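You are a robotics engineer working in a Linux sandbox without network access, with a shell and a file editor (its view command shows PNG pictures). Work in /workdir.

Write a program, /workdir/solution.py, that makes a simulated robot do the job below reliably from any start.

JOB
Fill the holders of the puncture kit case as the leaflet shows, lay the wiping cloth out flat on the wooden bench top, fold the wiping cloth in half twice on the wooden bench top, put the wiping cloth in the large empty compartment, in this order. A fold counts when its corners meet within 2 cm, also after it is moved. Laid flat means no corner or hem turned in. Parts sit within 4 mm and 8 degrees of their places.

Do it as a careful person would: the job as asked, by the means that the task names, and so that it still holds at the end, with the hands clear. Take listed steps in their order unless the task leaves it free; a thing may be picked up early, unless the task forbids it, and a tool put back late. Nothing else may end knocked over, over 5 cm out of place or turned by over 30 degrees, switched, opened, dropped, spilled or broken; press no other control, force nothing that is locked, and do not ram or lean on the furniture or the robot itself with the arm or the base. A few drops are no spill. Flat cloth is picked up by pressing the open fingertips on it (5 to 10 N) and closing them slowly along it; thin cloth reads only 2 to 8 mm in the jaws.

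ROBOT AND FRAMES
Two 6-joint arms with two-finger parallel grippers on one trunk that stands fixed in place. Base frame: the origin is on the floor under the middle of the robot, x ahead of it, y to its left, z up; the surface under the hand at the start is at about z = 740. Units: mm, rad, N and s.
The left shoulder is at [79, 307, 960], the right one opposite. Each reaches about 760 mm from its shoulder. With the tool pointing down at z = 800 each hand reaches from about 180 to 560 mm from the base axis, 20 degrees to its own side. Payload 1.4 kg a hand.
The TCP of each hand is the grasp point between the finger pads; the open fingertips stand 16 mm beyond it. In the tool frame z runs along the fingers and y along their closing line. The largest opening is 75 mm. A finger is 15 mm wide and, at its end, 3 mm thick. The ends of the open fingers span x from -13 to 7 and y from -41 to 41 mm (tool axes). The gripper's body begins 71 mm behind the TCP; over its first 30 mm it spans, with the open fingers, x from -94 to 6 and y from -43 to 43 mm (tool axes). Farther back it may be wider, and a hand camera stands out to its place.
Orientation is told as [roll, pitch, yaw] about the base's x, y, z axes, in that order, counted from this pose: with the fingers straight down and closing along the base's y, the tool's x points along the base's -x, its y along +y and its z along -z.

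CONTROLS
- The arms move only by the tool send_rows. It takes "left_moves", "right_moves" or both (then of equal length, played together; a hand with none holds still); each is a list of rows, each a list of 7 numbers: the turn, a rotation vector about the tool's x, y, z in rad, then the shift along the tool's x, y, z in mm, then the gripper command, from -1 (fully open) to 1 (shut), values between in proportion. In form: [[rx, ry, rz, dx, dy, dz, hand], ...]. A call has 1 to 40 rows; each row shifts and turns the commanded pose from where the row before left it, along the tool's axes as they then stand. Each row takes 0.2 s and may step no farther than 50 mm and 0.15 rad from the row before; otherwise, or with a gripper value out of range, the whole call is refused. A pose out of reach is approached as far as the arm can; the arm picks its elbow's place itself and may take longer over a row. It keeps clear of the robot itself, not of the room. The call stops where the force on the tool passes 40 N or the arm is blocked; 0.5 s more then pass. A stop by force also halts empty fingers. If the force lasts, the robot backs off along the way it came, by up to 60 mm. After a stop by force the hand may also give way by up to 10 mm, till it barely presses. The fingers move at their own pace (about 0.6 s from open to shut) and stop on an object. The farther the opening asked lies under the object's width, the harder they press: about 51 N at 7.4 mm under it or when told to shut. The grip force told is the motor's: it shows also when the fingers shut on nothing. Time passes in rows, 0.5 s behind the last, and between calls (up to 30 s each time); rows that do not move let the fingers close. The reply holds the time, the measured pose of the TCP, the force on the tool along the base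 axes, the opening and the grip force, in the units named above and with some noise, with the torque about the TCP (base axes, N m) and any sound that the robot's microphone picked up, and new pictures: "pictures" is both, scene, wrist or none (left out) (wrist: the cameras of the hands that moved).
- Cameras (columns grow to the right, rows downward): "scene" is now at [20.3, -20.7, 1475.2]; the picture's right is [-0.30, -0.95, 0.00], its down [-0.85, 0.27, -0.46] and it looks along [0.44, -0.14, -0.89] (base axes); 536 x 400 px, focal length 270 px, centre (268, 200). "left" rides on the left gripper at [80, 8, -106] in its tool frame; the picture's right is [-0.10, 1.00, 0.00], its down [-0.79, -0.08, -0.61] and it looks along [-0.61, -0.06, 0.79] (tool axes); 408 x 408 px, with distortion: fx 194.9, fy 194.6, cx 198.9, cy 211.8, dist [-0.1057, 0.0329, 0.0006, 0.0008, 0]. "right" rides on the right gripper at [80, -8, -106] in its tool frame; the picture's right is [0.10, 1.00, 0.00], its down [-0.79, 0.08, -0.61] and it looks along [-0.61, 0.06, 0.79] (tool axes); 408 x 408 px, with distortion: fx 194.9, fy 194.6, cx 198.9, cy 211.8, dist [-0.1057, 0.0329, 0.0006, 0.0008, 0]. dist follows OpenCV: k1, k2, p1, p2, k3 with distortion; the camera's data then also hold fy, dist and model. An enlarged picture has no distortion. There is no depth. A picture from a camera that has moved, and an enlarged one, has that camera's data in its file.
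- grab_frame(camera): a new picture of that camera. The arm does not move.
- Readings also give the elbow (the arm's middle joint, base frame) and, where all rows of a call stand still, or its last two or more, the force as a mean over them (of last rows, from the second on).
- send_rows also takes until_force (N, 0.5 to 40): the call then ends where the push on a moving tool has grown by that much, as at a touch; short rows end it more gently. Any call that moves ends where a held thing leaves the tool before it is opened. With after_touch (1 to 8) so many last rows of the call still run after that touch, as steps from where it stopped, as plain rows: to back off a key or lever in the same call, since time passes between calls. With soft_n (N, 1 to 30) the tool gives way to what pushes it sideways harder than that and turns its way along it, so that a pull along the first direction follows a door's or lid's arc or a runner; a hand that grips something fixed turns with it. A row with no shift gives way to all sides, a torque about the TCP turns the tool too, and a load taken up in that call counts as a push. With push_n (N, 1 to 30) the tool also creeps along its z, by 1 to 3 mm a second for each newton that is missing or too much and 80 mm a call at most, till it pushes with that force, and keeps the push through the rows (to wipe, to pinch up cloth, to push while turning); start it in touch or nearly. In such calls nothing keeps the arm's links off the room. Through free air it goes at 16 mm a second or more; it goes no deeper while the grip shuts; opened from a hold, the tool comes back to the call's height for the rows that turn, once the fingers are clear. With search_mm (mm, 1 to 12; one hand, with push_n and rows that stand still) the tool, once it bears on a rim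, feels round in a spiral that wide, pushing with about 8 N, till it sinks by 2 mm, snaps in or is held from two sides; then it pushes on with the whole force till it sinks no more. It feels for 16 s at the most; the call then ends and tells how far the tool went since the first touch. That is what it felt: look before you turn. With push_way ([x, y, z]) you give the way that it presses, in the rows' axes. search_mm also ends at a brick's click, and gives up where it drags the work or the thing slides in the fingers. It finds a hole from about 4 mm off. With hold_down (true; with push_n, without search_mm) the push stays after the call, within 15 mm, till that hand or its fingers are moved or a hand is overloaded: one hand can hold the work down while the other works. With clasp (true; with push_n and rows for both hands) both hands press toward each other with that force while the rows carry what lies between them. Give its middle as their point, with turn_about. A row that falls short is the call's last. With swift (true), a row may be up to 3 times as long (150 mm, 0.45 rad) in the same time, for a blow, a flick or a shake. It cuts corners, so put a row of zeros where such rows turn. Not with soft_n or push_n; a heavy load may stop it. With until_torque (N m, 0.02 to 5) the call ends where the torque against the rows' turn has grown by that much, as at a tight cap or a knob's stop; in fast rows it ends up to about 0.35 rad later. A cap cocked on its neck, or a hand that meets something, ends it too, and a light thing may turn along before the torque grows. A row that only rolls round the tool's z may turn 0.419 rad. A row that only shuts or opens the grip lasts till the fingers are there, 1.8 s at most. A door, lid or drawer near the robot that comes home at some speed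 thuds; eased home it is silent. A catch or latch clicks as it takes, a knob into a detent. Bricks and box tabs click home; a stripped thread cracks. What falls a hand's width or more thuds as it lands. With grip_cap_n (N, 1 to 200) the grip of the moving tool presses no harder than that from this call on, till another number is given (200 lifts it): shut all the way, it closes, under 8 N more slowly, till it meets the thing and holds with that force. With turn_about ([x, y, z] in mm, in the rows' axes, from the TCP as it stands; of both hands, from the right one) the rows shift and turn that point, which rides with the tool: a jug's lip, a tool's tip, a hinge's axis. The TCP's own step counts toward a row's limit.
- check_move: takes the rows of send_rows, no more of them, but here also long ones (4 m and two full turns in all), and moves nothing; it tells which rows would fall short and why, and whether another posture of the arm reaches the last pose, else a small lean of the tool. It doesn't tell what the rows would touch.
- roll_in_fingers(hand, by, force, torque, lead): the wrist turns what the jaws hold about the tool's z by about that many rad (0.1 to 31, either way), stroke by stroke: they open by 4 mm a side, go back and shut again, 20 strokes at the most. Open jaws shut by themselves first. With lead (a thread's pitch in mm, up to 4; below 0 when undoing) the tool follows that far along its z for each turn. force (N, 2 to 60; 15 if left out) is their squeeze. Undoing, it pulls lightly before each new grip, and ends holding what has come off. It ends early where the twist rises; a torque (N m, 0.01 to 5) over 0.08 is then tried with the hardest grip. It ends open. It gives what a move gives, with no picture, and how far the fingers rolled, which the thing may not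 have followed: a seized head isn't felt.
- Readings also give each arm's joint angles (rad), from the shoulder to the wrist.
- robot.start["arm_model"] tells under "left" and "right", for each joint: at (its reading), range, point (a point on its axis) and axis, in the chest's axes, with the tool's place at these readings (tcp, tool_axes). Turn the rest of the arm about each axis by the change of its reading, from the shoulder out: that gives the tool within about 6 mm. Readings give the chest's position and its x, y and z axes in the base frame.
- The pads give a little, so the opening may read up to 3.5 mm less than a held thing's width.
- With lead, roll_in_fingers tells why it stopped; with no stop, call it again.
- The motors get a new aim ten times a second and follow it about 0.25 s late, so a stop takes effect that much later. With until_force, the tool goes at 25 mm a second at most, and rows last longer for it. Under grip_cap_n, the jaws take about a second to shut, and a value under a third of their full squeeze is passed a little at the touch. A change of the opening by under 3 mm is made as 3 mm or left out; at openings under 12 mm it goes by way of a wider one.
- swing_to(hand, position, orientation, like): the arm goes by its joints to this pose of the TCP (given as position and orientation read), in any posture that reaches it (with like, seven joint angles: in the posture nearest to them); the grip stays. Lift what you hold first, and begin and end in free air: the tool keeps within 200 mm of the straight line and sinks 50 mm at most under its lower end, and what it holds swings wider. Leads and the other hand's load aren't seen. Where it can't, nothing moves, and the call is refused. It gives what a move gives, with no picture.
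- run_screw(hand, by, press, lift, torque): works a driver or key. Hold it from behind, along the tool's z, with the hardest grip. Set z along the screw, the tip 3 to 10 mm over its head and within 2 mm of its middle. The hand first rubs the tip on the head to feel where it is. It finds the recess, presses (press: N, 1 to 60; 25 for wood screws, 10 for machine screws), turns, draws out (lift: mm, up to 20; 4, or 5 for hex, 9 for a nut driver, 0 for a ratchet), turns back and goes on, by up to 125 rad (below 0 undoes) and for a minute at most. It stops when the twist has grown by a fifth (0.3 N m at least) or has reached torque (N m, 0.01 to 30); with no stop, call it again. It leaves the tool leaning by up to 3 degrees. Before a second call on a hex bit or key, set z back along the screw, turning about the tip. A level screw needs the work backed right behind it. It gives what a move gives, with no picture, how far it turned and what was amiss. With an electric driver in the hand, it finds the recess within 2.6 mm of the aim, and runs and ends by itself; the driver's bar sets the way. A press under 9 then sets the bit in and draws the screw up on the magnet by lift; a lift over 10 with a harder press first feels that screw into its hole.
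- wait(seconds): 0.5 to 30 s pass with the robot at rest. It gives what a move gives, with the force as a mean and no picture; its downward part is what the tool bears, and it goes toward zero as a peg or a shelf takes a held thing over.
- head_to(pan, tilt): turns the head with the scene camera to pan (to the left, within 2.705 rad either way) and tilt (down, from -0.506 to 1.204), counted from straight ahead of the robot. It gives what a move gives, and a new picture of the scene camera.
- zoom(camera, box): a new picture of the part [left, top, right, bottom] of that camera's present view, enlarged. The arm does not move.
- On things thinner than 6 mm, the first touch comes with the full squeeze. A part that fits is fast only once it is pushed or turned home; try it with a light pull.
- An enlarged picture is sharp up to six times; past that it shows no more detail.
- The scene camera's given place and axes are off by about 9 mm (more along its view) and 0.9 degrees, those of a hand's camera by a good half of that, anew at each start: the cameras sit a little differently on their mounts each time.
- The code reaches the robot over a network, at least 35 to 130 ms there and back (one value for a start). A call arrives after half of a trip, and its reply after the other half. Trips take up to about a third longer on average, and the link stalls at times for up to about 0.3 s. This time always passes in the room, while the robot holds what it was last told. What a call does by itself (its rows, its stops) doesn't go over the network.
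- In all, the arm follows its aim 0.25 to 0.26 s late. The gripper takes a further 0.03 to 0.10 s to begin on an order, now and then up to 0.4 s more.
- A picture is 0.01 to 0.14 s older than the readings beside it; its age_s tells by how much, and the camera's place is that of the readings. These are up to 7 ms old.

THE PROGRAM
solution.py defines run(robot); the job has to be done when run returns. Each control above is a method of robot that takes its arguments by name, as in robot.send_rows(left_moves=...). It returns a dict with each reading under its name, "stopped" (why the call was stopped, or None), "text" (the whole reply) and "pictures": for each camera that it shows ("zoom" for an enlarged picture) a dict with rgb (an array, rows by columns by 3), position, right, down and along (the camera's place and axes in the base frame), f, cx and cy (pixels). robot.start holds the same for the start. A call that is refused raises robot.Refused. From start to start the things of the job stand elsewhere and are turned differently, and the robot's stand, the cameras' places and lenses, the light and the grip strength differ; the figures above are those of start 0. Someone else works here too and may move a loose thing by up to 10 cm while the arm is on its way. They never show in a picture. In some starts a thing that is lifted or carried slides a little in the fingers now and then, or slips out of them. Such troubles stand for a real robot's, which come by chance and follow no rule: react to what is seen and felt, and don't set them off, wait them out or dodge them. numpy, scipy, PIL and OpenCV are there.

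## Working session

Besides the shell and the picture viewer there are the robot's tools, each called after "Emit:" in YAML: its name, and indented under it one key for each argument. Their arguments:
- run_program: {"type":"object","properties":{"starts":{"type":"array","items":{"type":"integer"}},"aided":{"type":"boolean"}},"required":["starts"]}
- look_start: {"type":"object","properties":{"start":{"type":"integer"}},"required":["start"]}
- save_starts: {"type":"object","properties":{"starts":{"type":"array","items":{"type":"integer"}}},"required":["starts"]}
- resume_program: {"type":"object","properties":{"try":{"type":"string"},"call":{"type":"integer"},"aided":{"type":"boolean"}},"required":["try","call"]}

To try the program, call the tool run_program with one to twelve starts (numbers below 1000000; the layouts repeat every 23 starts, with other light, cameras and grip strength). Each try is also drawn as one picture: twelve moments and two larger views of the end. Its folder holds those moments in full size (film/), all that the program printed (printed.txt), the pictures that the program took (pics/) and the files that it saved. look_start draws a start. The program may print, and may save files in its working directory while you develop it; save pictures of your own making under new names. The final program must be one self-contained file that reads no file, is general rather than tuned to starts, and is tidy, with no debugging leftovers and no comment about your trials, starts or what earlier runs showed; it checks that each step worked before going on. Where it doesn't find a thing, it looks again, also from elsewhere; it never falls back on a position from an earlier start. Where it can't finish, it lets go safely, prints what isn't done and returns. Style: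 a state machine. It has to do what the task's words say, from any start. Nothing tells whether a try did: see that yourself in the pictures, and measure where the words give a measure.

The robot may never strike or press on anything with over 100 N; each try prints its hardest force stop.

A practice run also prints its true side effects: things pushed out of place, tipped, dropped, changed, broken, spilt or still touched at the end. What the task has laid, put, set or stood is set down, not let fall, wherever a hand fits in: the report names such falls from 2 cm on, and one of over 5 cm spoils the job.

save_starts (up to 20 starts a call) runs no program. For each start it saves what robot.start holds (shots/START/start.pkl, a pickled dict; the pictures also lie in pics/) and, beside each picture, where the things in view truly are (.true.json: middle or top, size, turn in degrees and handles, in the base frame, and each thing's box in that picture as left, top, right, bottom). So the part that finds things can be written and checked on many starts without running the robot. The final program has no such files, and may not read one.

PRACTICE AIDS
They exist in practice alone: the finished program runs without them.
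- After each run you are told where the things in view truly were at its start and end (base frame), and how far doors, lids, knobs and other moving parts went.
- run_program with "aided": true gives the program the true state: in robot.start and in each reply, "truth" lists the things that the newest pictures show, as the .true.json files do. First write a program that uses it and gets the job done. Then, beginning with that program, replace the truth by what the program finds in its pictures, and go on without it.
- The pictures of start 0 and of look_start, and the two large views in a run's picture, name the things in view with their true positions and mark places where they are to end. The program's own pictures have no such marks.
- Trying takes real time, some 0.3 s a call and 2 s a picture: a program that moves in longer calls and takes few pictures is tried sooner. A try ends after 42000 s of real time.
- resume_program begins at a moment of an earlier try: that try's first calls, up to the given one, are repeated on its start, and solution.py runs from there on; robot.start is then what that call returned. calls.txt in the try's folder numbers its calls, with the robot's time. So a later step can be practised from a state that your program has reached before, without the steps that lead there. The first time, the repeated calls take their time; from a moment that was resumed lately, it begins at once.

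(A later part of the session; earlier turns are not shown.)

```bash
cd /workdir && cat src/80_job.py src/90_machine.py
```

```text
# ----------------------------------------------------------------------------- the job

HEAD_POSES = ((0.0, 1.1), (-0.4, 1.0), (0.4, 1.0))


class Bench:
    """Finds the case with the scene camera and calibrates the arms on it."""

    def __init__(self, rig):
        self.rig, self.calibration = rig, rig.calibration

    def find_case(self):
        """Search the bench for the case and measure its pose anew."""
        for pan, tilt in HEAD_POSES:
            rough = spot_case(self.rig.turn_head(pan, tilt))
            if rough is None:
                continue
            view = self.rig.zoom_on(apply(rough, CASE_SHELL), 25)
            fits = [fit_case(view, stepped(rough, [0, 0, flip, 0, 0, 0]), (20, 12, 8, 6)) for flip in (0, np.pi)]
            T, info, share = fit_case_widely(view, max(fits, key=lambda fit: fit[2])[0], 0.01)
            trace("find_case", [f[2] for f in fits], share)
            if share > 0.3:
                self.calibration.move_case(T)
                if self.calibration.see_case("scene", view, T, info):
                    return
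        raise Setback("the case was not found")

    def check_case(self):
        """Make sure that the case is where it was, or find it."""
        if self.sight_case("scene", self.rig.zoom_on(apply(self.calibration.case(), CASE_SHELL), 25), 0.005) is None:
            self.find_case()

    def view_holders(self):
        return self.rig.zoom_on(apply(self.calibration.case(), [-95, 0, 0]), 120)

    def sight_case(self, camera, view, turn=0.02, least=0.26):
        """Fit the case in a view and learn from it; gives its pose there, or None."""
        T, info, share = fit_case_widely(view, self.calibration.case(), turn)
        ok = share > least and self.calibration.see_case(camera, view, T, info)
        trace("sight", camera, share, self.calibration.surprise, step_between(self.calibration.case(), T) * [57, 57, 57, 1, 1, 1])
        return T if ok else None

    def calibrate(self, hand):
        """Look at the case from poses spread over the hand's work space."""
        rig, views, learnt = self.rig, [], 0
        rig.jaws[hand] = 75.0
        for target in self._viewpoints(hand):
            rig.travel(hand, target, 850.0, 240.0, rest=1)
            views.append(rig.look(hand))
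            learnt += self.sight_case(hand, views[-1], 0.08, 0.5) is not None
        tips = find_fingertips(views, self.calibration.mounts[hand], rig.width(hand))
        trace("mount before", self.calibration.state[Calibration.ARM[hand]][12:18])
        if learnt < 4 or tips is None or not self.calibration.see_fingertips(hand, views[0], tips, rig.width(hand)):
            raise Setback(f"the {hand} arm could not be calibrated")
        trace("mount after", self.calibration.state[Calibration.ARM[hand]], self.calibration.surprise)

    def _viewpoints(self, hand, x=SLOT_X):
        holders = apply(self.calibration.case(), [x, 0, 0])
        toward = bearing(hand, holders)
        wishes = [(0.0, 0.0, 930, 30), (0.9, 0.0, 880, 60), (1.5, 0.3, 860, 20), (0.3, 0.45, 870, 150),
                  (0.0, -0.2, 850, -40), (-0.7, 0.1, 870, 110), (-1.4, 0.25, 870, 40)]
        for roll, tilt, z, back in wishes:
            for retreat in np.arange(0, 1.01, 0.05):
                yaw = toward + roll * (1 - 0.8 * retreat)
                point = holders - rot(EZ * yaw) @ EX * back - rot(EZ * toward) @ EX * 300 * retreat
                T = tool_pose([max(point[0], 270), point[1], z], yaw, tilt + 0.5 * retreat, toward)
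                if self.rig.margin(hand, T) > 0.08:
                    yield T
                    break

    def slide_case(self, goal):
        """Push the case over the bench by a side wall, until its middle is at a place."""
        rig, hand = self.rig, "right"
        for _ in range(4):
            case = self.calibration.case()
            way = at_height(goal, BENCH_Z) - case[:3, 3]
            if np.linalg.norm(way) < 20:
                return
            grip = self._wall_grip(hand, case, way)
            rig.jaws[hand] = 18.0
            rig.travel(hand, shifted(grip, EZ * 45), 850.0, rest=1)
            seen = self.sight_case(hand, rig.look(hand))
            if seen is None:
                self.refind_case(hand)
                continue
            grip = seen @ inverse(case) @ grip
            rig.go({hand: [grip]}, 70)
            rig.set_jaws(hand, 0.0, grip_cap_n=200)
            start = rig.at(hand)
            rig.move({hand: [shifted(grip, way + unit(way) * 8)]}, 80, loaded=True)
            trace("slid", rig.width(hand), rig.force(hand))
            moved = rig.at(hand)[:3, 3] - start[:3, 3]
            rig.work_jaws(18.0, {hand: rig.at(hand)})
            self.calibration.move_case(shifted(case, moved))
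            self.refind_case(hand)
        raise Setback("the case did not slide into place")

    def _wall_grip(self, hand, case, way):
        yaw = heading(case[:3, 0] * np.sign(case[0, 0]))
        for tilt in np.arange(0.0, 0.72, 0.06):
            for side in (-1, 1):
                grip = tool_pose(apply(case, [-22, 98 * side, 23]), yaw, tilt)
                if min(self.rig.margin(hand, shifted(grip, d), 15) for d in (EZ * 45, way)) > 0.12:
                    return grip
        raise Setback("the case is out of reach")

    def view_from_above(self, hand, x):
        """A hand's view of the case, from over a place on its long axis."""
        self.rig.travel(hand, next(self._viewpoints(hand, x)), 850.0, rest=1)
        return self.rig.look(hand)

    def refind_case(self, hand):
        """Measure the case's pose from above with a hand, or else search for it."""
        if self.sight_case(hand, self.view_from_above(hand, 0), 0.06) is None:
            self.rig.park(*HANDS)
            self.check_case()


class Job:
    """The state machine. A state is a method that does a step, checks it and gives the next state, or None at the end."""
    STEPS = ("filling the holders", "laying the cloth flat", "the first fold", "the second fold", "stowing the cloth")
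    SETBACKS = 12  # that a state may have
    VISITS = {"spread": 40, "reopen": 3, "fold_twice": 12, "stow": 12, "settle": 8, "survey": 70}

    def __init__(self, robot):
        self.rig = Rig(robot)
        self.bench = Bench(self.rig)
        self.filler = Filler(self.rig, self.bench)
        self.cloth = None
        self.home = None  # of the case, while it is slid away from there
        self.uncalibrated = list(HANDS)
        self.done = 0  # of the steps
        self.visits, self.setbacks = Counter(), Counter()

    def run(self, state=None):
        state = state or self.find_case
        while state is not None and self._within_patience(state.__name__):
            trace_state(self, state)
            self.visits[state.__name__] += 1
            try:
                state = state()
            except (Setback, self.rig.robot.Refused) as setback:
                trace("SETBACK", setback)
                self.setbacks[state.__name__] += 1
                self._let_go()
                state = {self.calibrate: self.find_case, self.pick: self.survey, self.place: self.survey,
                         self.fold_once: self.spread, self.fold_twice: self.inspect, self.stow: self.settle,
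                         self.settle: self.inspect}.get(state, state)
        self._let_go(*HANDS)
        trace_end(self)
        self._report()

    def _within_patience(self, name):
        return self.setbacks[name] <= self.SETBACKS and self.visits[name] < self.VISITS.get(name, np.inf)

    def _let_go(self, *parked):
        """Set down whatever is held, and park some hands."""
        for _ in range(3):
            with suppress(Setback, self.rig.robot.Refused):
                self.filler.put_back()
                if self.cloth:
                    self.cloth.hands.set_down(self.cloth.point(370, -100, 0))
                self.rig.park(*parked)
                return

    def _report(self):
        undone = list(self.STEPS[self.done:])
        if self.done and self.filler.empty():
            undone.insert(0, self.STEPS[0])
        if self.home is not None:
            undone.append("sliding the case back to its place")
        print("Not done: " + "; ".join(undone) + "." if undone else "The kit is packed.")

    def _slide(self, goal):
        if self.home is None:
            self.home = self.rig.calibration.case()[:3, 3]
        self.bench.slide_case(goal)

    # The states

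    def find_case(self):
        self.rig.park(*HANDS)
        self.bench.find_case()
        self.bench.sight_case("scene", self.bench.view_holders())
        return self.calibrate

    def calibrate(self):
        while self.uncalibrated:
            self.bench.calibrate(self.uncalibrated[0])
            self.rig.park(self.uncalibrated.pop(0))
        return self.survey

    def survey(self):
        """See which holders are filled: before each part, before the cloth, and at the very end."""
        self.filler.survey()
        if not self.filler.choose():
            self.done = max(self.done, 1)
            return self.make_room if self.done == 1 else None if self.home is None else self.restore
        case = self.rig.calibration.case()
        lack = 265 - apply(case, [[RING_X, y, 0] for y, _ in RINGS])[:, 0].min()
        if lack > 35:  # the holders are too close to the robot for a hand to get at them
            self._slide(case[:3, 3] + EX * lack)
            return self.survey
        return self.pick

    def pick(self):
        self.filler.pick()
        return self.place

    def place(self):
        self.filler.place()
        return self.survey

    def make_room(self):
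        """Slide the case out of the only part of the bench that both hands reach."""
        self.cloth = ClothWork(self.rig, self.filler.layout.board)
        self._slide([400, self.cloth.y - 380 - 150 * abs(self.rig.calibration.case()[1, 0])])
        return self.spread

    def spread(self):
        self.done = 2 if self.cloth.spread() else 1
        return self.fold_once if self.done == 2 else self.spread

    def fold_once(self):
        self.cloth.fold_once()
        return self.inspect

    def fold_twice(self):
        self.cloth.fold_twice()
        return self.inspect

    def inspect(self):
        """See whether the cloth has the folds that it should have by now."""
        folds = self.cloth.look().folds
        if not folds or folds + 2 < self.done:
            return self.reopen
        self.done = folds + 2
        return self.fold_twice if folds == 1 else self.stow

    def reopen(self):
        self.done = 1
        self.cloth.begin(-1)
        return self.spread

    def stow(self):
        self.cloth.stow()
        return self.settle

    def settle(self):
        """See that the cloth lies within the compartment."""
        view = self.bench.view_from_above("right", COMPARTMENT_X)
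        case = self.bench.sight_case("right", view)
        if not self.cloth.settle(view, self.rig.calibration.case() if case is None else case):
            return self.settle
        self.done = 5
        return self.restore

    def restore(self):
        self.bench.slide_case(self.home)
        self.home = None
        return self.survey


def run(robot):
    Job(robot).run()
```

```bash
cd /workdir && cat src/85_clothhands.py src/87_clothwork.py
```

```text
Grip = namedtuple("Grip", "cost tool yaw tilt")


class ClothHands:
    """Pinches the cloth with one hand or both, carries it and lays it down."""
    PRESS = 8.5

    def __init__(self, rig):
        self.rig, self.grips, self.room = rig, {}, 12

    def holds(self, hand):
        return hand in self.grips and 1.0 < self.rig.width(hand) < 16

    # Postures

    def _reaches(self, hand, T):
        return reach_margin(hand, T) > -0.1 and self.rig.margin(hand, T, 15) > 0.08

    def _choices(self, options):
        """Choices of a grip for each hand with which the arms stay apart, the best first."""
        for grips in sorted(product(*options.values()), key=lambda grips: sum(grip.cost for grip in grips)):
            choice = dict(zip(options, grips))
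            tools = [choice[hand].tool for hand in HANDS if hand in choice]
            readings = map(self.rig.calibration.reading_for, HANDS, tools)
            if len(tools) == 1 or arms_gap(*tools) > self.room and arms_gap(*readings) > self.room + 2:
                yield choice

    def _upright(self, hand, place, yaw):
        """Postures with both fingertips on the bench, the least tilted first."""
        for tilt in sorted(np.arange(-0.48, 0.81, 0.08), key=abs):
            T = tips_pose(place, yaw, tilt)
            if self._reaches(hand, T) and self._reaches(hand, shifted(T, EZ * 30)):
                yield Grip(3 * tilt ** 2 + 0.1 * abs(wrap(yaw - bearing(hand, place))), T, yaw, tilt)

    def _pinching(self, hand, place, across, freedom, skew):
        for off, flip in product(np.unique(np.linspace(-freedom, freedom, 7)), (-1, 1)):
            yaw = wrap(heading(across) + off + flip * np.pi / 2)
            for grip in self._upright(hand, place, yaw + skew):
                yield grip._replace(cost=grip.cost + abs(off), yaw=yaw)

    def _holding(self, hand, grip, place, turn, lean):
        """Postures with the fingertips at a place; they cost the more, the farther they are from the lean asked for."""
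        yaw = grip.yaw + turn
        best_tilt, best_sway = grip.tilt + lean @ level(yaw), lean @ level(yaw + np.pi / 2)
        tilts = best_tilt + np.arange(-0.3, 0.9, 0.1)
        for tilt in tilts[(tilts > -0.52) & (tilts < min(0.8 + (place[2] - BENCH_Z) / 200, 1.2))]:
            for sway in sorted(np.arange(-1.0, 1.05, 0.1), key=lambda sway: abs(sway - best_sway)):
                T = tips_pose(place, yaw, tilt, sway)
                if self._reaches(hand, T) and over_bench(T) > 6:
                    yield Grip(2 * (tilt - best_tilt) ** 2 + (sway - best_sway) ** 2, T, yaw, tilt)
                    break

    def _station(self, grips, places, turn=0.0, lean=0 * EZ):
        return next(self._choices({hand: list(self._holding(hand, grips[hand], place, turn, lean))
                                   for hand, place in places.items()}), None)

    def plan(self, places, across, freedom=0.0, stations=(), skews=(0.0, 0.0)):
        """The best grips at places that close about along a direction and can be taken through stations, or None.

        Where the cloth lies askew, so does the grip, and it is turned straight on the way to the first station.
        """
        options = {hand: list(self._pinching(hand, places[hand], across, freedom, skew)) for hand, skew in zip(places, skews)}
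        for self.room in (40, 12):
            tried = Counter()
            for grips in self._choices(options):
                facing = tuple(level(grip.yaw) @ np.cross(EZ, across) > 0 for grip in grips.values())
                tried[facing] += 1
                if tried[facing] in (1, 4, 12) and all(self._station(grips, *station) for station in stations):
                    return grips
        return None

    def _track(self, paths, off):
        """Postures for as much of their paths as the fingertips can follow on the bench; two hands lean apart."""
        track = []
        for places in zip(*paths.values()):
            options = {}
            for hand, place in zip(paths, places):
                grip = Grip(0, None, bearing(hand, paths[hand][0]) + off * SIDE[hand], 0)
                options[hand] = (islice(self._upright(hand, place, grip.yaw), 1) if len(paths) == 1
                                 else self._holding(hand, grip, place, 0, -EY * SIDE[hand] * 0.45))
            track.append(next(self._choices(options), None))
            if track[-1] is None:
                return track[:-1]
        return track

    # Moves

    def hover(self, cloth, grips, opening, sight):
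        """Bring the open fingers over their grips; gives these as the hands' own cameras place them."""
        rig = self.rig
        if grips is None:
            raise Setback("the cloth is out of reach")
        rig.jaws.update(dict.fromkeys(grips, opening))
        rise = max(28, *(BENCH_Z + 140 - apply(grip.tool, CAMERA)[2] for grip in grips.values()))
        self._approach({hand: shifted(grip.tool, EZ * rise) for hand, grip in grips.items()})
        sighted = {}
        for hand, grip in grips.items():
            shift = cloth.shift_in(rig.look(hand), at_height(apply(grip.tool, TIPS), cloth.grid[0, 0, 2]), sight)
            if shift is None:
                raise Setback("the cloth is not where it was seen")
            sighted[hand] = grip._replace(tool=shifted(grip.tool, shift))
        return sighted

    def _press(self, tools, force):
        """Set the fingertips straight down at poses and press; gives the poses that the hands then aim at."""
        rig = self.rig
        rig.go({hand: [shifted(T, EZ * 9)] for hand, T in tools.items()}, 70)
        for hand, T in tools.items():
            rig.ease(hand, shifted(T, EZ * 7), 1.5)
        aims = {hand: pressing(hand, T, force) for hand, T in tools.items()}
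        rig.go({hand: [shifted(rig.aimed(hand), -EZ * 11)] * 2 + [T] for hand, T in aims.items()}, 50, rest=1, loaded=True)
        for hand in tools: trace_hand(rig, hand, tools[hand])
        return aims

    def stroke(self, cloth, *paths, sight=150):
        """Draw the cloth along one path or two under the fingertips, which leaves no crease in it; False if out of reach."""
        self.room = 20
        track = max((self._track(dict(zip(hands, paths)), off)
                     for hands in combinations(HANDS, len(paths)) for off in np.arange(-0.75, 0.8, 0.25)),
                    key=lambda track: len(track) - max((grip.cost for step in track for grip in step.values()), default=0) / 3)
        if len(track) < 2:
            return False
        hands = self._press({hand: grip.tool for hand, grip in self.hover(cloth, track[0], 20 if len(paths) == 1 else 3, sight).items()}, 4.5)
        trace("stroke", "both" if len(hands) > 1 else list(hands)[0], len(track), len(paths[0]))
        self.rig.move({hand: [pressing(hand, step[hand].tool, 4.5) for step in track[1:]] for hand in hands}, 70, rest=1, loaded=True)
        for hand in hands: trace_hand(self.rig, hand)
        self.rig.move({hand: [shifted(self.rig.at(hand), EZ * rise) for rise in (3, 25)] for hand in hands}, 70)
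        return True

    def pinch(self, cloth, grips, sight=70, press=PRESS, toward=0 * EZ):
        """Press the fingers on the cloth, shut them and lift them a little.

        Where layers must not shift, the fingers shut toward the one that pins them down. Fingers that stay
        empty try again, harder and farther that way; gives by how much they were moved.
        """
        rig, way = self.rig, toward * 18
        for force, deeper in ((press, 0), (1.6 * press, 13)):
            tools = {hand: shifted(grip.tool, toward * deeper) for hand, grip in self.hover(cloth, grips, 40.0, sight).items()}
            aims = self._press(tools, force)
            rig.work_jaws(0.0, {hand: shifted(T, way) for hand, T in aims.items()}, grip_cap_n=200)
            rig.move({hand: [shifted(T, way + EZ * 8)] for hand, T in tools.items()}, 70)
            self.grips.update(grips)
            for hand in tools: trace("pinch", hand, grips[hand].yaw, grips[hand].tilt, rig.width(hand))
            grips = {hand: grip for hand, grip in grips.items() if not self.holds(hand)}
            if not grips:
                return toward * deeper
        raise Setback("the fingers did not get hold of the cloth")

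    def take_edge(self, cloth, hand, place, inward, stations):
        """Take a folded edge with all its layers: one finger pins them at a place, and the other, a little lower,
        closes in from outside."""
        grips = self.plan({hand: place - inward * 18}, inward, 0.0, stations)
        for grip in list((grips or {}).values()):
            sway = 0.05 * inward @ level(grip.yaw + np.pi / 2)
            grips[hand] = grip._replace(tool=tips_pose(place - inward * 18, grip.yaw, grip.tilt, sway))
        return self.pinch(cloth, grips, 150, 4.0, inward)

    def _approach(self, targets):
        """Bring hands to poses; two come in from the sides."""
        middle = np.mean([T[:3, 3] for T in targets.values()], 0)
        for hand, T in targets.items():
            out = (T[:3, 3] - middle) * [1, 1, 0]
            self.rig.travel(hand, self._aside(hand, T, unit(out) * max(130 - np.linalg.norm(out), 0)), BENCH_Z + 90)
        self.rig.move({hand: [T] for hand, T in targets.items()}, rest=1)

    def _aside(self, hand, T, way):
        return self.rig.raised(hand, shifted(T, way), T[2, 3] + 25)

    def carry(self, stations, speed=100.0):
        """Take the held places through stations: a point for each hand, how far the hands have turned, and which
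        way and how far the fingers lean."""
        choices = [self._station(self.grips, *station) for station in stations]
        if None in choices:
            raise Setback("the cloth cannot be taken there")
        while choices:
            paths = {hand: [choice[hand].tool for choice in choices] for hand in self.grips}
            stopped = self.rig.move(paths, speed, loaded=len(paths) > 1)
            if not all(self.holds(hand) for hand in paths):
                raise Setback("the cloth slipped from the fingers")
            choices = choices[self.rig.passed(paths):] if stopped else []

    def set_down(self, toward):
        """Lower whatever is still held, drawing it out toward a place, and let go."""
        empty = [hand for hand in self.grips if not self.holds(hand)]
        for hand in empty:
            del self.grips[hand]
            self.rig.set_jaws(hand, 44.0)
            self.rig.park(hand)
        tips = {hand: apply(self.rig.at(hand), TIPS) for hand in self.grips}
        if tips:
            way = toward - np.mean(list(tips.values()), 0)
            for share in np.array([1, 0.5, 0]) * min(-way[2] / 120, 1):
                station = {hand: at_height(tip + way * share, BENCH_Z + 10) for hand, tip in tips.items()}, 0.0
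                if self._station(self.grips, *station):
                    self.carry([station])
                    break
            self.let_go(0 * way)

    def let_go(self, onward, opening=44.0, smooth=False, hands=HANDS):
        """Open the fingers and rise. To smooth the pinched place out, upright fingers press on it as they open."""
        rig = self.rig
        tools = {hand: rig.at(hand) for hand in hands if self.grips.pop(hand, None)}
        starts, ends, aims = dict(tools), {}, {}
        for hand, T in tools.items():
            if smooth and abs(T[2, 1]) < 0.15:
                T = shifted(T, EZ * (BENCH_Z + 2 + 5.5 * abs(T[2, 0]) - apply(T, TIPS)[2]))
                ends[hand] = shifted(T, onward * opening / 2)
                starts[hand], aims[hand] = (pressing(hand, held, 6.0) for held in (T, ends[hand]))
            else:
                aims[hand] = ends[hand] = shifted(T, onward * 8 + EZ * abs(T[2, 1]) * opening / 2)
        rig.move({hand: [T] for hand, T in starts.items()}, 50, loaded=True)
        rig.work_jaws(opening, aims)
        for hand in tools: trace_hand(rig, hand)
        middle = np.mean([T[:3, 3] for T in ends.values()], 0)
        rig.move({hand: [T, shifted(T, EZ * 22), self._aside(hand, shifted(T, EZ * 22), unit(T[:3, 3] - middle) * 60)]
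                  for hand, T in ends.items()}, 80)


# The second fold's half circle: the turn, the rise, the slack in mm, and how far the fingers lean over the cloth.
SWING = ((0, 0.2, 0, 0), (0.3, 0.4, 6, 0), (0.9, 0.5, 10, 0), (1.57, 0.52, 11, 0.1), (2.1, 0.48, 10, 0.3),
         (2.53, 0.4, 7, 0.5), (2.83, 0.3, 4, 0.7), (3.02, 0.18, 2, 0.8), (3.1, 0.1, 0, 0.9), (np.pi, 0.02, 0, 0.9))


class ClothWork:
    """Spreads, folds and stows the cloth, on the free strip of bench beside the parts board."""

    def __init__(self, rig, board):
        self.rig, self.hands, self.board = rig, ClothHands(rig), board
        self.y = min(0.0, apply(board, rectangle(BOARD_HALF))[:, 1].min() - CLOTH_SIDE / 2 - 35)
        self.begin(0)

    def begin(self, sense):
        """Start over. The cloth is best laid out from its near hem, or with a sense of -1 from its far one."""
        self.lays = self.stretches = self.strokes = self.pulls = 0
        self.sense = sense
        self.turned = 0.0  # how far the hand that holds the first crease has turned since it took it
        self.crease = -EY  # which way the second crease faces

    def point(self, x, aside, height):
        return np.array([x, self.y + aside, BENCH_Z + height])

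    def look(self):
        self.rig.park(*(hand for hand in HANDS if not self.hands.holds(hand)))
        for pan, tilt in HEAD_POSES:
            covered = spot_cloth(self.rig.turn_head(pan, tilt))
            if covered is not None:
                cloth = ClothMap(self.rig.zoom_on(covered[::5], 75), covered.mean(0))
                if cloth.area > 8000:
                    trace_cloth(cloth)
                    return cloth
        raise Setback("the cloth was not found")

    def off_board(self, points):
        """How far points are from the parts board."""
        return outside(self.board, BOARD_HALF, points).min()

    # Spreading

    def spread(self):
        """One step toward a flat cloth; True once it is flat."""
        cloth = self.look()
        if cloth.unevenness < 1.25 + 0.2 * self.strokes + 0.08 * self.lays and self.off_board(cloth.outline) > 0:
            return True
        opened = cloth.area / CLOTH_SIDE ** 2
        hems = sorted((hem for hem in cloth.hems() if hem.flaws < 4.5),
                      key=lambda hem: hem.flaws + (0.15 + 0.4 * self.sense) * hem.outward[0] + 1.5 * hem.outward[1] ** 4)[:3]
        trace("hems", [(round(h.flaws, 1), round(h.outward[0], 1)) for h in hems])
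        if not (self._drag(cloth) or opened < 0.9 and self._fetch(cloth) or opened > 0.66 and self._stretch(cloth)
                or opened > 0.75 and self._smooth(cloth)
                or any(self._lay(cloth, hem, 19 if hem.flaws < 1.4 else 45) for hem in hems)):
            self._pull(cloth)
        return False

    def _fetch(self, cloth):
        """Draw the cloth toward the robot by the middle of its near side."""
        side = cloth.side_facing(-EX)
        start = at_height(cloth.hold_near(side.middle, side.outward, 24, 20), BENCH_Z)
        return start[0] > 340 and self.hands.stroke(cloth, np.linspace(start, self.point(265, -20, 0), 6))

    def _stretch(self, cloth):
        """Draw the left and the right side apart where a pleat between them is deepest; False if there is none."""
        left, right = cloth.side_facing(EY).points[::-1], cloth.side_facing(-EY).points
        options = []
        for shares in ((0.88, 0.88), (0.55, 0.88), (0.88, 0.55), (0.5, 0.5), (0.12, 0.12)):
            a, b = (at_height(cloth.hold_near(side[int(share * len(side))], EX, 0, 20), BENCH_Z)
                    for side, share in zip((left, right), shares))
            lack = np.hypot(CLOTH_SIDE - 40, CLOTH_SIDE * (shares[0] - shares[1])) - np.linalg.norm(a - b)
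            leftward = np.clip(self.y + 110 - a[1], 0, lack)
            options.append((lack, [a, a + unit(a - b) * (leftward + 6)], [b, b + unit(b - a) * (lack - leftward + 6)]))
        trace("CLOTH stretch", [int(p[0]) for p in options])
        self.stretches += 1
        return self.stretches < 6 and any(self.hands.stroke(cloth, *paths) for lack, *paths
                                          in sorted(options, key=itemgetter(0), reverse=True) if 12 < lack < 100)

    def _smooth(self, cloth):
        """Draw the cloth away from its most uneven side, which then trails flat."""
        def roughness(k):
            before, side, after = (cloth.sides[(k + step) % 4] for step in (-1, 0, 1))
            drawn_in = CLOTH_SIDE - min(before.length, after.length)
            return side.sag + drawn_in + 10 * self.sense * side.outward[0] - 6 * side.turns.sum()

        side = cloth.sides[max(range(4), key=roughness) - 2]
        way = side.outward * min(75, self.off_board(side.points + side.outward * 75) + 70)
        way[0] = max(way[0], min(205 - cloth.outline[:, 0].min(), 0))
        start = side.middle - side.outward * 35
        trace("CLOTH smooth", way)
        self.strokes += 1
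        return self.strokes < 4 and self.hands.stroke(cloth, [start, start + way])

    def _drag(self, cloth):
        """Slide the heap sideways past the board by its near right corner, so that the near hem trails straight behind it."""
        inner = cloth.points[(cloth.depth[cloth.mask] > 24) & (outside(self.board, BOARD_HALF, cloth.points) > 30)]
        beyond = apply(self.board, rectangle(BOARD_HALF))[:, 0].max() + 75
        if not len(inner) or cloth.outline[:, 1].max() < self.y + 175 or cloth.outline[:, 0].min() < beyond - 150:
            return False
        start = at_height(inner[(inner @ level(-0.7 * np.pi)).argmax()], BENCH_Z)
        path = np.linspace(start, self.point(min(start[0], 580), -135, 0), 9)
        path[2:, 0] = np.maximum(path[2:, 0], min(beyond, start[0] + 80))
        return start[1] > path[-1, 1] + 30 and self.hands.stroke(cloth, path, sight=70)

    def _pull(self, cloth):
        """Drag the cloth by one corner, so that a hem trails straight behind it."""
        way = level(np.pi * (0.25 if self.sense < 0 and self.pulls % 2 == 0 else -0.75))
        self.sense, self.strokes, self.pulls = 0, 0, self.pulls + 1
        for corner in sorted(cloth.corners, key=lambda k: -cloth.outline[k] @ way - 25 * min(cloth.turns[k], 1.4)):
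            tip = cloth.outline[corner]
            outward = unit(tip - cloth.points[np.linalg.norm(cloth.points - tip, axis=1) < 45].mean(0))
            place = cloth.hold_near(tip, outward, 24)
            place[2] += (BOARD_TOP - BENCH_Z) * (self.off_board(place) < 12)
            plans = []
            for hand in HANDS:
                trail = self._trailing(hand, place)
                grips = self.hands.plan({hand: place}, outward, 1.2, trail)
                if grips:
                    plans.append((grips[hand].cost + trail[-1][0][hand][1] / 100, grips, trail))
            if plans:
                _, grips, trail = min(plans, key=itemgetter(0))
                self.hands.pinch(cloth, grips)
                self.hands.carry(trail)
                self.hands.let_go(-EY, smooth=True)
                return
        raise Setback("no corner of the cloth is within reach")

    def _trailing(self, hand, start):
        """Stations that draw the cloth out behind a corner; where there is no run-up, it is first lifted back."""
        goal = self.point(370, -125, 0)
        goal[1] = max(goal[1], ARM_BASE[hand][1] - 540)
        path = [start + (goal - start) * share + EZ * height for share, height in ((0.15, 45), (0.5, 45), (1, 20), (1, 8))]
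        if np.linalg.norm(goal - start) < 200:
            path[:1] = [goal + [40, 100, 200], goal + [60, 270, 280], goal + [40, 200, 120]]
        return [({hand: point}, 0.0) for point in path]

    def _lay(self, cloth, hem, inset):
        """Hang the cloth up by the ends of a hem and draw it out over the bench, if the hands can do that."""
        places, skews, span = {}, [], min(len(hem.points) + 20, CLOTH_SIDE)
        for hand in HANDS:
            corner, skew = hem.end_for(hand)
            outward = rot(EZ * skew) @ hem.outward
            places[hand] = cloth.hold_near(corner + rot(EZ * skew) @ unit(hem.middle - corner) * inset, outward, 32, 19)
            span -= abs(np.cross(places[hand] - corner, outward)[2]) + 2
            skews.append(skew)
        sense, apart = np.sign(hem.outward[0]), places["left"] - places["right"]
        trace("CLOTH lay", skews, span, np.linalg.norm(apart), hem.flaws)
        stations = self._draping(places, np.cross(unit(apart), EZ) * sense,
                                 CLOTH_SIDE - 42, self.point(400 + 120 * sense, 0, 0), EX * sense,
                                 np.linalg.norm(apart) - span, 60, ((18, 24), (0, 6)))
        if self.off_board(list(places.values())) < 30 or np.linalg.norm(places["left"] - places["right"]) < 120:
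            return False
        grips = self.hands.plan(places, hem.outward, 0.0, [stations[2], stations[-2]], skews)
        if grips:
            self.lays, self.stretches, self.strokes, self.sense = self.lays + 1, 3, 0, sense
            self.hands.pinch(cloth, grips)
            self._drape(stations)
            self.hands.let_go(EX * sense, smooth=True)
        return bool(grips)

    @staticmethod
    def _draping(places, facing, length, end, onward, slack=2, slide=55, ending=((0, 8),)):
        """Stations that hang so long a cloth up from some places, turn it to face onward, and draw it out to an end."""
        start, turn = np.mean(list(places.values()), 0), wrap(heading(onward) - heading(facing))
        top = end - onward * (length + slide) + EZ * (length + 30)
        rising = [(start + EZ * length * 0.5, 0), (at_height((2 * start + top) / 3, top[2]), turn / 3), (top, turn)]
        slope = [(-length * rest - slide * lag, length * rest + 8) for rest, lag in ((1, 0.85), (0.85, 0.4), (0.5, 0.15), (0.15, 0))]
        sinking = [(end + onward * ahead + EZ * height, turn) for ahead, height in (*slope, *ending)]
        offsets = {hand: place - start - unit(place - start) * slack / 2 for hand, place in places.items()}
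        return [({hand: middle + rot(EZ * turned) @ offset for hand, offset in offsets.items()}, turned)
                for middle, turned in rising + sinking]

    def _drape(self, stations):
        self.hands.carry(stations[:3])
        self.rig.robot.wait(seconds=1.0)
        trace_hang(self.rig)
        self.hands.carry(stations[3:])

    # Folding

    def fold_once(self):
        """Lift the cloth by the line that halves it, so that its halves hang together, and lay it down crease first.

        The right hand keeps hold of its end of the crease, where both layers are joined, for the second fold.
        """
        cloth, length = self.look(), CLOTH_SIDE / 2 - 18
        right, left = cloth.box.reshape(2, 2, 3).mean(1)
        along = unit(left - right)
        facing = np.cross(EZ, along)
        places = {"left": cloth.halfway(left - along * 15, facing) - facing * 1.5, "right": cloth.halfway(right + along * 15, facing)}
        stations = self._draping(places, facing, length, self.point(378, -20, 0), -EX)
        stations[-4:] = [(*station, EX * lean) for station, lean in zip(stations[-4:], (0.27, 0.63, 0.9, 0.9))]
        ends, self.turned, _ = stations[-1]
        swing = self._swinging(ends["right"], ends["left"])
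        self.hands.pinch(cloth, self.hands.plan(places, facing, 0.0, stations[2::5] + swing[3::3]), 180)
        self._drape(stations)
        tc(self.rig, "laid")
        self.hands.let_go(-EX, 20, hands=["left"])

    def fold_twice(self):
        """Swing the right end of the crease round onto its left end."""
        cloth, hand = self.look(), "right"
        left, right = cloth.side_facing(-EX).ends
        along = unit(cloth.box[2] - cloth.box[1])
        inward = np.cross(along, EZ)
        if not self.hands.holds(hand):
            self.turned = 0.0
            self.hands.take_edge(cloth, hand, right + along * 20 + inward * 18, inward, self._swinging(right, left)[3::3])
        start = at_height(apply(self.rig.at(hand), TIPS), left[2])
        end = left - along * V.get("short", 14) + inward * V.get("in2", 10) + EZ * 10
        trace_swing(self, cloth, start)
        self.hands.carry(self._swinging(start, end)[:6], 80)
        self.rig.robot.wait(seconds=0.5)
        trace_wide(self.rig, hand)
        shift = cloth.shift_in(self.rig.look(hand), left, 55)
        self.hands.carry(self._swinging(start, end + (0 if shift is None else shift))[6:], 60)
        trace_views(self.rig, "down")
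        self.hands.let_go(-inward, 20)

    def _swinging(self, start, end):
        """Stations on a half circle that leans over the cloth's open side, so that the free corners trail into place."""
        stations = []
        for turn, rise, slack, sway in V.get("tab", SWING):
            outward = level(heading(start - end) + turn)
            way = (outward * np.cos(rise) + EZ * np.sin(rise)) * (np.linalg.norm(end - start) / 2 - slack)
            stations.append(({"right": (start + end) / 2 + way}, self.turned + turn, outward * rise + np.cross(outward, EZ) * sway))
        return stations

    # Stowing

    def stow(self):
        """Draw the folded cloth by its closed corner over the case's wall and into the compartment."""
        cloth, hand, case = self.look(), "right", self.rig.calibration.case()
        crease = cloth.side_facing(self.crease)
        facing = unit(crease.outward - crease.along)
        held = cloth.box[(cloth.box @ facing).argmax()] - facing * 34
        diagonal = heading(case[:3, 0] * np.sign(case[0, 0])) - 0.75 * np.pi
        end = apply(case, [COMPARTMENT_X, 0, CASE_FLOOR]) + level(diagonal) * V.get("end3", 72)
        stations = self._towing(hand, held, facing, end, diagonal)
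        self.hands.take_edge(cloth, hand, held, -crease.outward, stations)
        try:
            self.hands.carry(stations, 80)
        finally:
            closing = self.rig.at(hand)[:3, 1]
            self.crease = closing * np.sign(closing @ crease.outward)
        self.hands.let_go(0 * EX, 30)

    @staticmethod
    def _towing(hand, start, facing, end, diagonal):
        """Stations on a curve over the wall. The hand turns as the trailing cloth does, and at last onto the diagonal."""
        way = level(diagonal + 0.5) * min(np.linalg.norm(end - start) / 2, 200)
        gate, bend = end - way, end - 1.3 * way
        path = [(1 - t) ** 2 * start + 2 * t * (1 - t) * bend + t ** 2 * gate for t in np.linspace(0, 1, 61)]
        path += list(np.linspace(gate, end, 61)[1:])
        tail, stations = start - facing * 125, []
        for step, point in enumerate(path):
            tail = point - unit(point - tail) * 125
            yaw = np.interp(step, (85, 120), (heading(point - tail), diagonal - V.get("lag3", 0.27)))
            height = np.interp(step, (0, 40, 60, 100, 120), (12, 25, 50, 45, 8))
            stations.append(({hand: point + EZ * height}, wrap(yaw - heading(facing))))
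        return stations[10::10]

    def settle(self, view, case):
        """Whether a view shows the cloth within the compartment's walls; if it is only partly there, it is drawn in."""
        frame = case @ pose(np.eye(3), [COMPARTMENT_X, 0, CASE_FLOOR])
        cloth = ClothMap(view, frame[:3, 3], 220, frame[2, 3] + 5)
        points = apply(inverse(frame), cloth.points) * [1, 1, 0]
        inside = np.abs(points).max(1) < 70
        if cloth.area < 8000 or inside.sum() < 1500:
            raise Setback("the cloth is not in the compartment")
        trace_cloth(cloth)
        trace("CLOTH in", "%d" % np.abs(points).max(), "%d %d" % tuple((points.min(0) + points.max(0))[:2] / 2), cloth.folds)
        if np.abs(points).max() < COMPARTMENT_HALF - 3:
            return True
        way = -(points.min(0) + points.max(0)) / 2
        options = points[inside & (cloth.depth[cloth.mask] > 12)]
        start = options[np.linalg.norm(options + way / 2, axis=1).argmin()]
        self.hands.stroke(cloth, apply(frame, [start, np.clip(start + way + unit(way) * 4, -65, 65)]), sight=110)
        return False
```

```bash
cd /workdir && cat src/30_case.py src/60_calib.py
```

```text
# ----------------------------------------------------------------------------- the case
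# Its frame lies on the bench under its middle, with x toward the large compartment.

CASE_HALF = np.array([195.0, 100.0])
CASE_FLOOR, CASE_HEIGHT, COMPARTMENT_HALF = 4.0, 22.0, 96.0
DIVIDER_X, SLOT_X, RING_X, COMPARTMENT_X = -2.0, -66.3, -158.1, 95.5
# y, half width, half length, wall height
SLOTS = [(69, 10.1, 53.0, 6.5), (23, 10.1, 53.0, 6.5), (-23, 11.4, 44.0, 9.7), (-69, 11.4, 44.0, 9.7)]
RINGS = [(61, 23.25), (-9, 16.5), (-68, 13.5)]  # y, inner radius
WALL, RING_HEIGHT, FINGER_GAP = 3.8, 6.6, 16.0


def case_shell():
    rings = []
    for inset, z in ((3, 3), (1.3, 5), (0, 10), (0, 20), (0.8, 21.6)):
        corner = circle(12 - inset, z) @ rot(EZ * 0.001).T
        rings.append(corner + np.sign(corner) * [*(CASE_HALF - 12), 0])
    return np.concatenate(rings)


def case_walls():
    """Points on the upright faces inside the case: x, y, normal x, normal y, height."""
    rows = []

    def face(start, end, normal, height, count):
        rows.extend([*p, *normal, height] for p in np.linspace(start, end, count))

    for y, width, length, height in SLOTS:
        for end in (-1, 1):
            gap, inner, outer = (SLOT_X + end * d for d in (FINGER_GAP + 3, length, length + WALL))
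            face((inner, y - 8), (inner, y + 8), (-end, 0), height, 6)
            face((outer, y - 11), (outer, y + 11), (end, 0), height, 8)
            for side in (-1, 1):
                near, far = y + side * width, y + side * (width + WALL)
                face((gap, near), (inner - 3 * end, near), (0, -side), height, 9)
                face((gap, far), (inner, far), (0, side), height, 10)
    for y, radius in RINGS:
        for out in circle(1, 0, 40)[:, :2]:
            rows.append([*((RING_X, y) + out * radius), *-out, RING_HEIGHT])
            rows.append([*((RING_X, y) + out * (radius + WALL)), *out, RING_HEIGHT])
    for end in (-1, 1):
        x = DIVIDER_X + end * WALL / 2
        face((x, -88), (x, 88), (end, 0), 17.1, 40)
    return np.array(rows, float)


CASE_SHELL, CASE_WALLS = case_shell(), case_walls()
CASE_RIM = np.linspace(rectangle(CASE_HALF - 3), np.roll(rectangle(CASE_HALF - 3), 1, 0), 90).reshape(-1, 3)
GAP_POSTS = [[SLOT_X + end * FINGER_GAP, y + side * (width + d), height] for y, width, _, height in SLOTS
             for end, side, d in product((-1, 1), (-1, 1), (0, WALL))]
CASE_TOPS = np.r_[np.r_[CASE_WALLS[:, [0, 1, 4]], GAP_POSTS] + EZ * CASE_FLOOR, CASE_RIM + EZ * CASE_HEIGHT]


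def shell_edges(view, T, reach):
    """The case's outline: blue inside, wood outside."""
    points, pixels, normals = outline(view, T, CASE_SHELL, 5.0)
    keep = view.shows(pixels) & view.faces(apply(T, points))
    points, pixels, normals = points[keep], pixels[keep], normals[keep]
    offsets = np.arange(-reach - 1, reach + 1.5)
    blue = np.clip(view.blueness, -0.12, 0.12)
    inside, outside = (profiles(blue, pixels, normals, offsets + d) for d in (-2, 2))
    found, height = peaks(np.minimum(inside, -outside) + 0.3 * (inside - outside), offsets)
    return Edges(view, points, normals, pixels + normals * found[:, None], (height > 0.05) * 0.2)


def wall_edges(view, T, reach):
    """The walls inside the case: dark bands between their lit tops and the floor."""
    foot = np.c_[CASE_WALLS[:, :2], np.full(len(CASE_WALLS), CASE_FLOOR)]
    top = foot + EZ * CASE_WALLS[:, 4:]
    facing = np.c_[CASE_WALLS[:, 2:4], np.zeros(len(top))]
    at_top, at_foot, along = (view.project(apply(T, p)) for p in (top, foot, top + np.cross(EZ, facing)))
    normals = unit(along - at_top) @ [[0, -1], [1, 0]]
    width = ((at_foot - at_top) * normals).sum(1)
    normals, width = normals * np.sign(width)[:, None], np.abs(width)
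    eye = apply(inverse(T), view.pose[:3, 3])
    keep = ((((eye - top) * facing).sum(1) > 0) & (width > 0.5) & view.faces(apply(T, top))
            & view.shows(at_top) & view.shows(at_foot))
    top, foot, normals, width = top[keep], foot[keep], normals[keep], width[keep, None]
    middle = (at_top + at_foot)[keep] / 2

    offsets = np.arange(-reach - 1, reach + 1.2, 0.5)
    half = np.maximum(width / 2, 1.3)
    above, upper, lower, below = (profiles(view.light, middle, normals, offsets + d)
                                  for d in (-half - 1, 1 - half, half - 1, half + 1))
    found, height = peaks(above - upper + np.clip(7.5 - width, 0.3, 1) * (below - lower), offsets)
    beside = found[:, None] + np.c_[-half - 2, half + 2]
    contrast = height / (profiles(view.light, middle, normals, beside).mean(1) + 0.02)
    contrast *= (profiles(view.blueness, middle, normals, beside) > 0.03).all(1)
    points = np.where(width > 6.5, top, (top + foot) / 2)
    seen = view.project(apply(T, points)) + normals * found[:, None]
    return Edges(view, points, normals, seen, np.clip((contrast - 0.09) / 0.3, 0, 1))


def fit_case(view, guess, rough=()):
    """The case's pose in a view, its information, and the share of its walls that were found."""
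    T, loose = guess, spread_info(0.1, 30)
    for reach in rough:
        T, _ = solve_pose(T, [shell_edges(view, T, reach)], guess, loose / 10, reach / 2)
    for reach in (6, 4, 3, 2, 2):
        edges = [wall_edges(view, T, reach), shell_edges(view, T, reach)]
        T, info = solve_pose(T, edges, guess, loose, reach / 3)
    good, sought = agreement(T, edges[:1], 1.0)
    return T, info, good / max(sought, 80)


def fit_case_widely(view, guess, turn, enough=0.85):
    """As fit_case, when the camera may be turned by that much from where it is thought to be."""
    best = None
    for about in ((0, 0), (1, 0), (-1, 0), (0, 1), (0, -1), (1, 1), (1, -1), (-1, 1), (-1, -1)):
        start = stepped(view.pose, np.r_[about, 0, 0, 0, 0] * turn) @ inverse(view.pose) @ guess
        for rough in ((), (30, 30, 20, 20, 12, 8, 6)):
            fit = fit_case(view, start, rough)
            if best is None or fit[2] > best[2]:
                best = fit
            if best[2] > enough:
                return fit_case(view, best[0])
    return fit_case(view, best[0])


def spot_case(view):
    """The rough pose of a blue rectangle of the case's size, either way round, or None."""
    pitch = 5.0
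    grid = level_grid((500, -100), 750, pitch, BENCH_Z + 15)
    pixels = view.project(grid)
    blue = np.clip((sample(view.blueness, pixels) - 0.05) / 0.1, -1, 1) * view.shows(pixels)
    blue[grid[..., 0] < 60] = 0
    patch = level_grid((0, 0), 250, pitch, 0)
    best, found = 0.3, None
    for yaw in np.radians(np.arange(-90, 90, 2)):
        beyond = (np.abs(patch @ rot(EZ * yaw))[..., :2] - CASE_HALF).max(-1)
        kernel = (2.0 * (beyond < 0) - (beyond < 25)).astype(np.float32)
        score = cv2.filter2D(blue.astype(np.float32), -1, kernel, borderType=cv2.BORDER_CONSTANT)
        if score.max() > best * np.abs(kernel).sum():
            best = score.max() / np.abs(kernel).sum()
            found = pose(rot(EZ * yaw), [*grid.reshape(-1, 3)[score.argmax(), :2], BENCH_Z])
    return found


# ----------------------------------------------------------------------------- calibration

def find_fingertips(views, mount, opening):
    """Both fingertips' pixels, from views in which only the background differs, or None."""
    view = copy(views[0])
    view.pose = mount
    blends = np.percentile([v.rgb.max(-1) for v in views], (62, 75, 87, 94, 100), axis=0).astype(np.float32)
    rows, columns = np.mgrid[20:-26:-0.25, -22:22:0.25]
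    tips = []
    for tip in (FINGERTIP + EY * opening / 2) * [[1, -1, 1], [1, 1, 1]]:
        upward = unit(np.cross(EY, tip - mount[:3, 3]))
        pixels = view.project(tip + rows[..., None] * upward + columns[..., None] * EY)
        ends = [pixels[end] for end in (dark_peak(sample(blend, pixels)) for blend in blends) if end]
        if not ends:
            return None
        tips.append(np.median(ends, 0))
    return np.array(tips)


def dark_peak(patch):
    """The row and column of the end of a dark spike that rises from a patch's lower edge, or None."""
    dark, bright = np.percentile(patch[-8:], 5), np.median(patch[:80])
    labels, count = ndimage.label(patch < 0.4 * dark + 0.6 * bright)
    if count == 0 or bright < dark + 30:
        return None
    spike = labels == np.bincount(labels[-8:].ravel(), minlength=2)[1:].argmax() + 1
    top = spike.any(1).argmax()
    band = np.nonzero(spike[top + 4:top + 8])[1]
    return (top, int(round(band.mean()))) if top > 0 and 4 <= len(band) / 4 <= 24 else None


class Calibration:
    """A Kalman filter over the errors of the arms and cameras, with the case as its landmark.

    Each arm has joint offsets (6), shifts of its base and wrist (3 + 3), the error of its
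    camera's mount (6) and the sag of three joints.
    """
    SCENE, CASE = slice(0, 6), slice(6, 9)
    ARM = {"left": slice(9, 30), "right": slice(30, 51)}
    SAG = np.array([0.0017, 0.0012, 0.006])

    def __init__(self, mounts):
        arm = [0.012, 0.02, 0.02, 0.05, 0.04, 0.04, 18, 12, 10, 3, 3, 3,
               0.01, 0.01, 0.01, 5, 5, 5, 0.001, 0.002, 0.004]
        self.mounts = mounts
        self.state = np.zeros(51)
        self.cov = np.diag(np.r_[[0.011] * 3, 6, 6, 12, 1, 500, 500, arm, arm] ** 2)

    def tool(self, hand, reading, state=None):
        """Where a hand truly is when it reads this pose."""
        errors = (self.state if state is None else state)[self.ARM[hand]]
        q = joints(hand, reading)
        wrist = 1.9 * np.cos(q[1:4].sum())
        elbow = wrist + 5.3 * np.cos(q[1] + q[2] - 0.24)
        load = np.array([elbow + 8.6 * np.sin(q[1]), elbow, wrist])
        links = LINKS.copy()
        links[[0, 4]] += errors[6:12].reshape(2, 3)
        bent = q + errors[:6] + np.r_[0, (self.SAG + errors[18:]) * (load - [7, 5, 0]), 0, 0]
        return link_frames(hand, bent, links)[-1] @ inverse(link_frames(hand, q)[-1]) @ reading

    def reading_for(self, hand, target):
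        reading = target
        for _ in range(3):
            reading = reading @ inverse(self.tool(hand, reading)) @ target
        return reading

    def mount(self, hand, state=None):
        return stepped(self.mounts[hand], (self.state if state is None else state)[self.ARM[hand]][12:18])

    def camera(self, name, told, state=None):
        """Where a camera truly is when it is told to be there."""
        state = self.state if state is None else state
        if name == "scene":
            return stepped(told, state[self.SCENE])
        return self.tool(name, told @ inverse(self.mounts[name]), state) @ self.mount(name, state)

    def case(self, state=None):
        yaw, x, y = (self.state if state is None else state)[self.CASE]
        return pose(rot(EZ * yaw), [x, y, BENCH_Z])

    def move_case(self, T):
        """Forget where the case was; it is now about there."""
        self.state[self.CASE] = heading(T[:3, 0]), T[0, 3], T[1, 3]
        self.cov[self.CASE, :] = self.cov[:, self.CASE] = 0
        self.cov[self.CASE, self.CASE] = np.diag([0.1, 30, 30]) ** 2

    def unsettle_case(self):
        """The case has been touched and may have moved a little."""
        self.cov[self.CASE, self.CASE] += np.diag([0.01, 1.5, 1.5]) ** 2

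    def see_case(self, name, view, T, info):
        """Take in a fit of the case; False if it contradicts what is known."""
        seen = inverse(view.pose) @ T
        eye = inverse(seen)[:3, 3]
        swing = np.r_[np.eye(3), np.cross(eye, np.eye(3)).T]
        turn, shift = (0.0005, 0.3) if name == "scene" else (0.004, 0.8)
        noise = (2.0 * np.linalg.inv(info + spread_info(0.1, 30)) + turn ** 2 * swing @ swing.T
                 + np.diag([0.001] * 3 + [shift] * 3) ** 2)
        own = self.SCENE if name == "scene" else self.ARM[name]
        return self._update(
            lambda x: step_between(seen, inverse(self.camera(name, view.told, x)) @ self.case(x)),
            noise, np.r_[own, self.CASE])

    def see_fingertips(self, hand, view, pixels, opening):
        tips = (FINGERTIP + EY * opening / 2) * [[1, -1, 1], [1, 1, 1]]
        view = copy(view)

        def residual(x):
            view.pose = self.mount(hand, x)
            return (view.project(tips) - pixels).ravel()

        return self._update(residual, 0.4 ** 2 * np.eye(4), np.r_[self.ARM[hand]][12:18])

    def _update(self, residual, noise, involved):
        state = self.state.copy()
        for _ in range(3):
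            error = residual(state)
            slope = np.zeros((len(error), len(state)))
            for k in involved:
                slope[:, k] = (residual(state + 1e-4 * (np.arange(len(state)) == k)) - error) / 1e-4
            surprise = error + slope @ (self.state - state)
            weight = np.linalg.inv(slope @ self.cov @ slope.T + noise)
            gain = self.cov @ slope.T @ weight
            state = self.state - gain @ surprise
        self.surprise = surprise @ weight @ surprise
        if self.surprise > 60:
            return False
        rest = np.eye(len(state)) - gain @ slope
        self.state, self.cov = state, rest @ self.cov @ rest.T + gain @ noise @ gain.T
        return True
```

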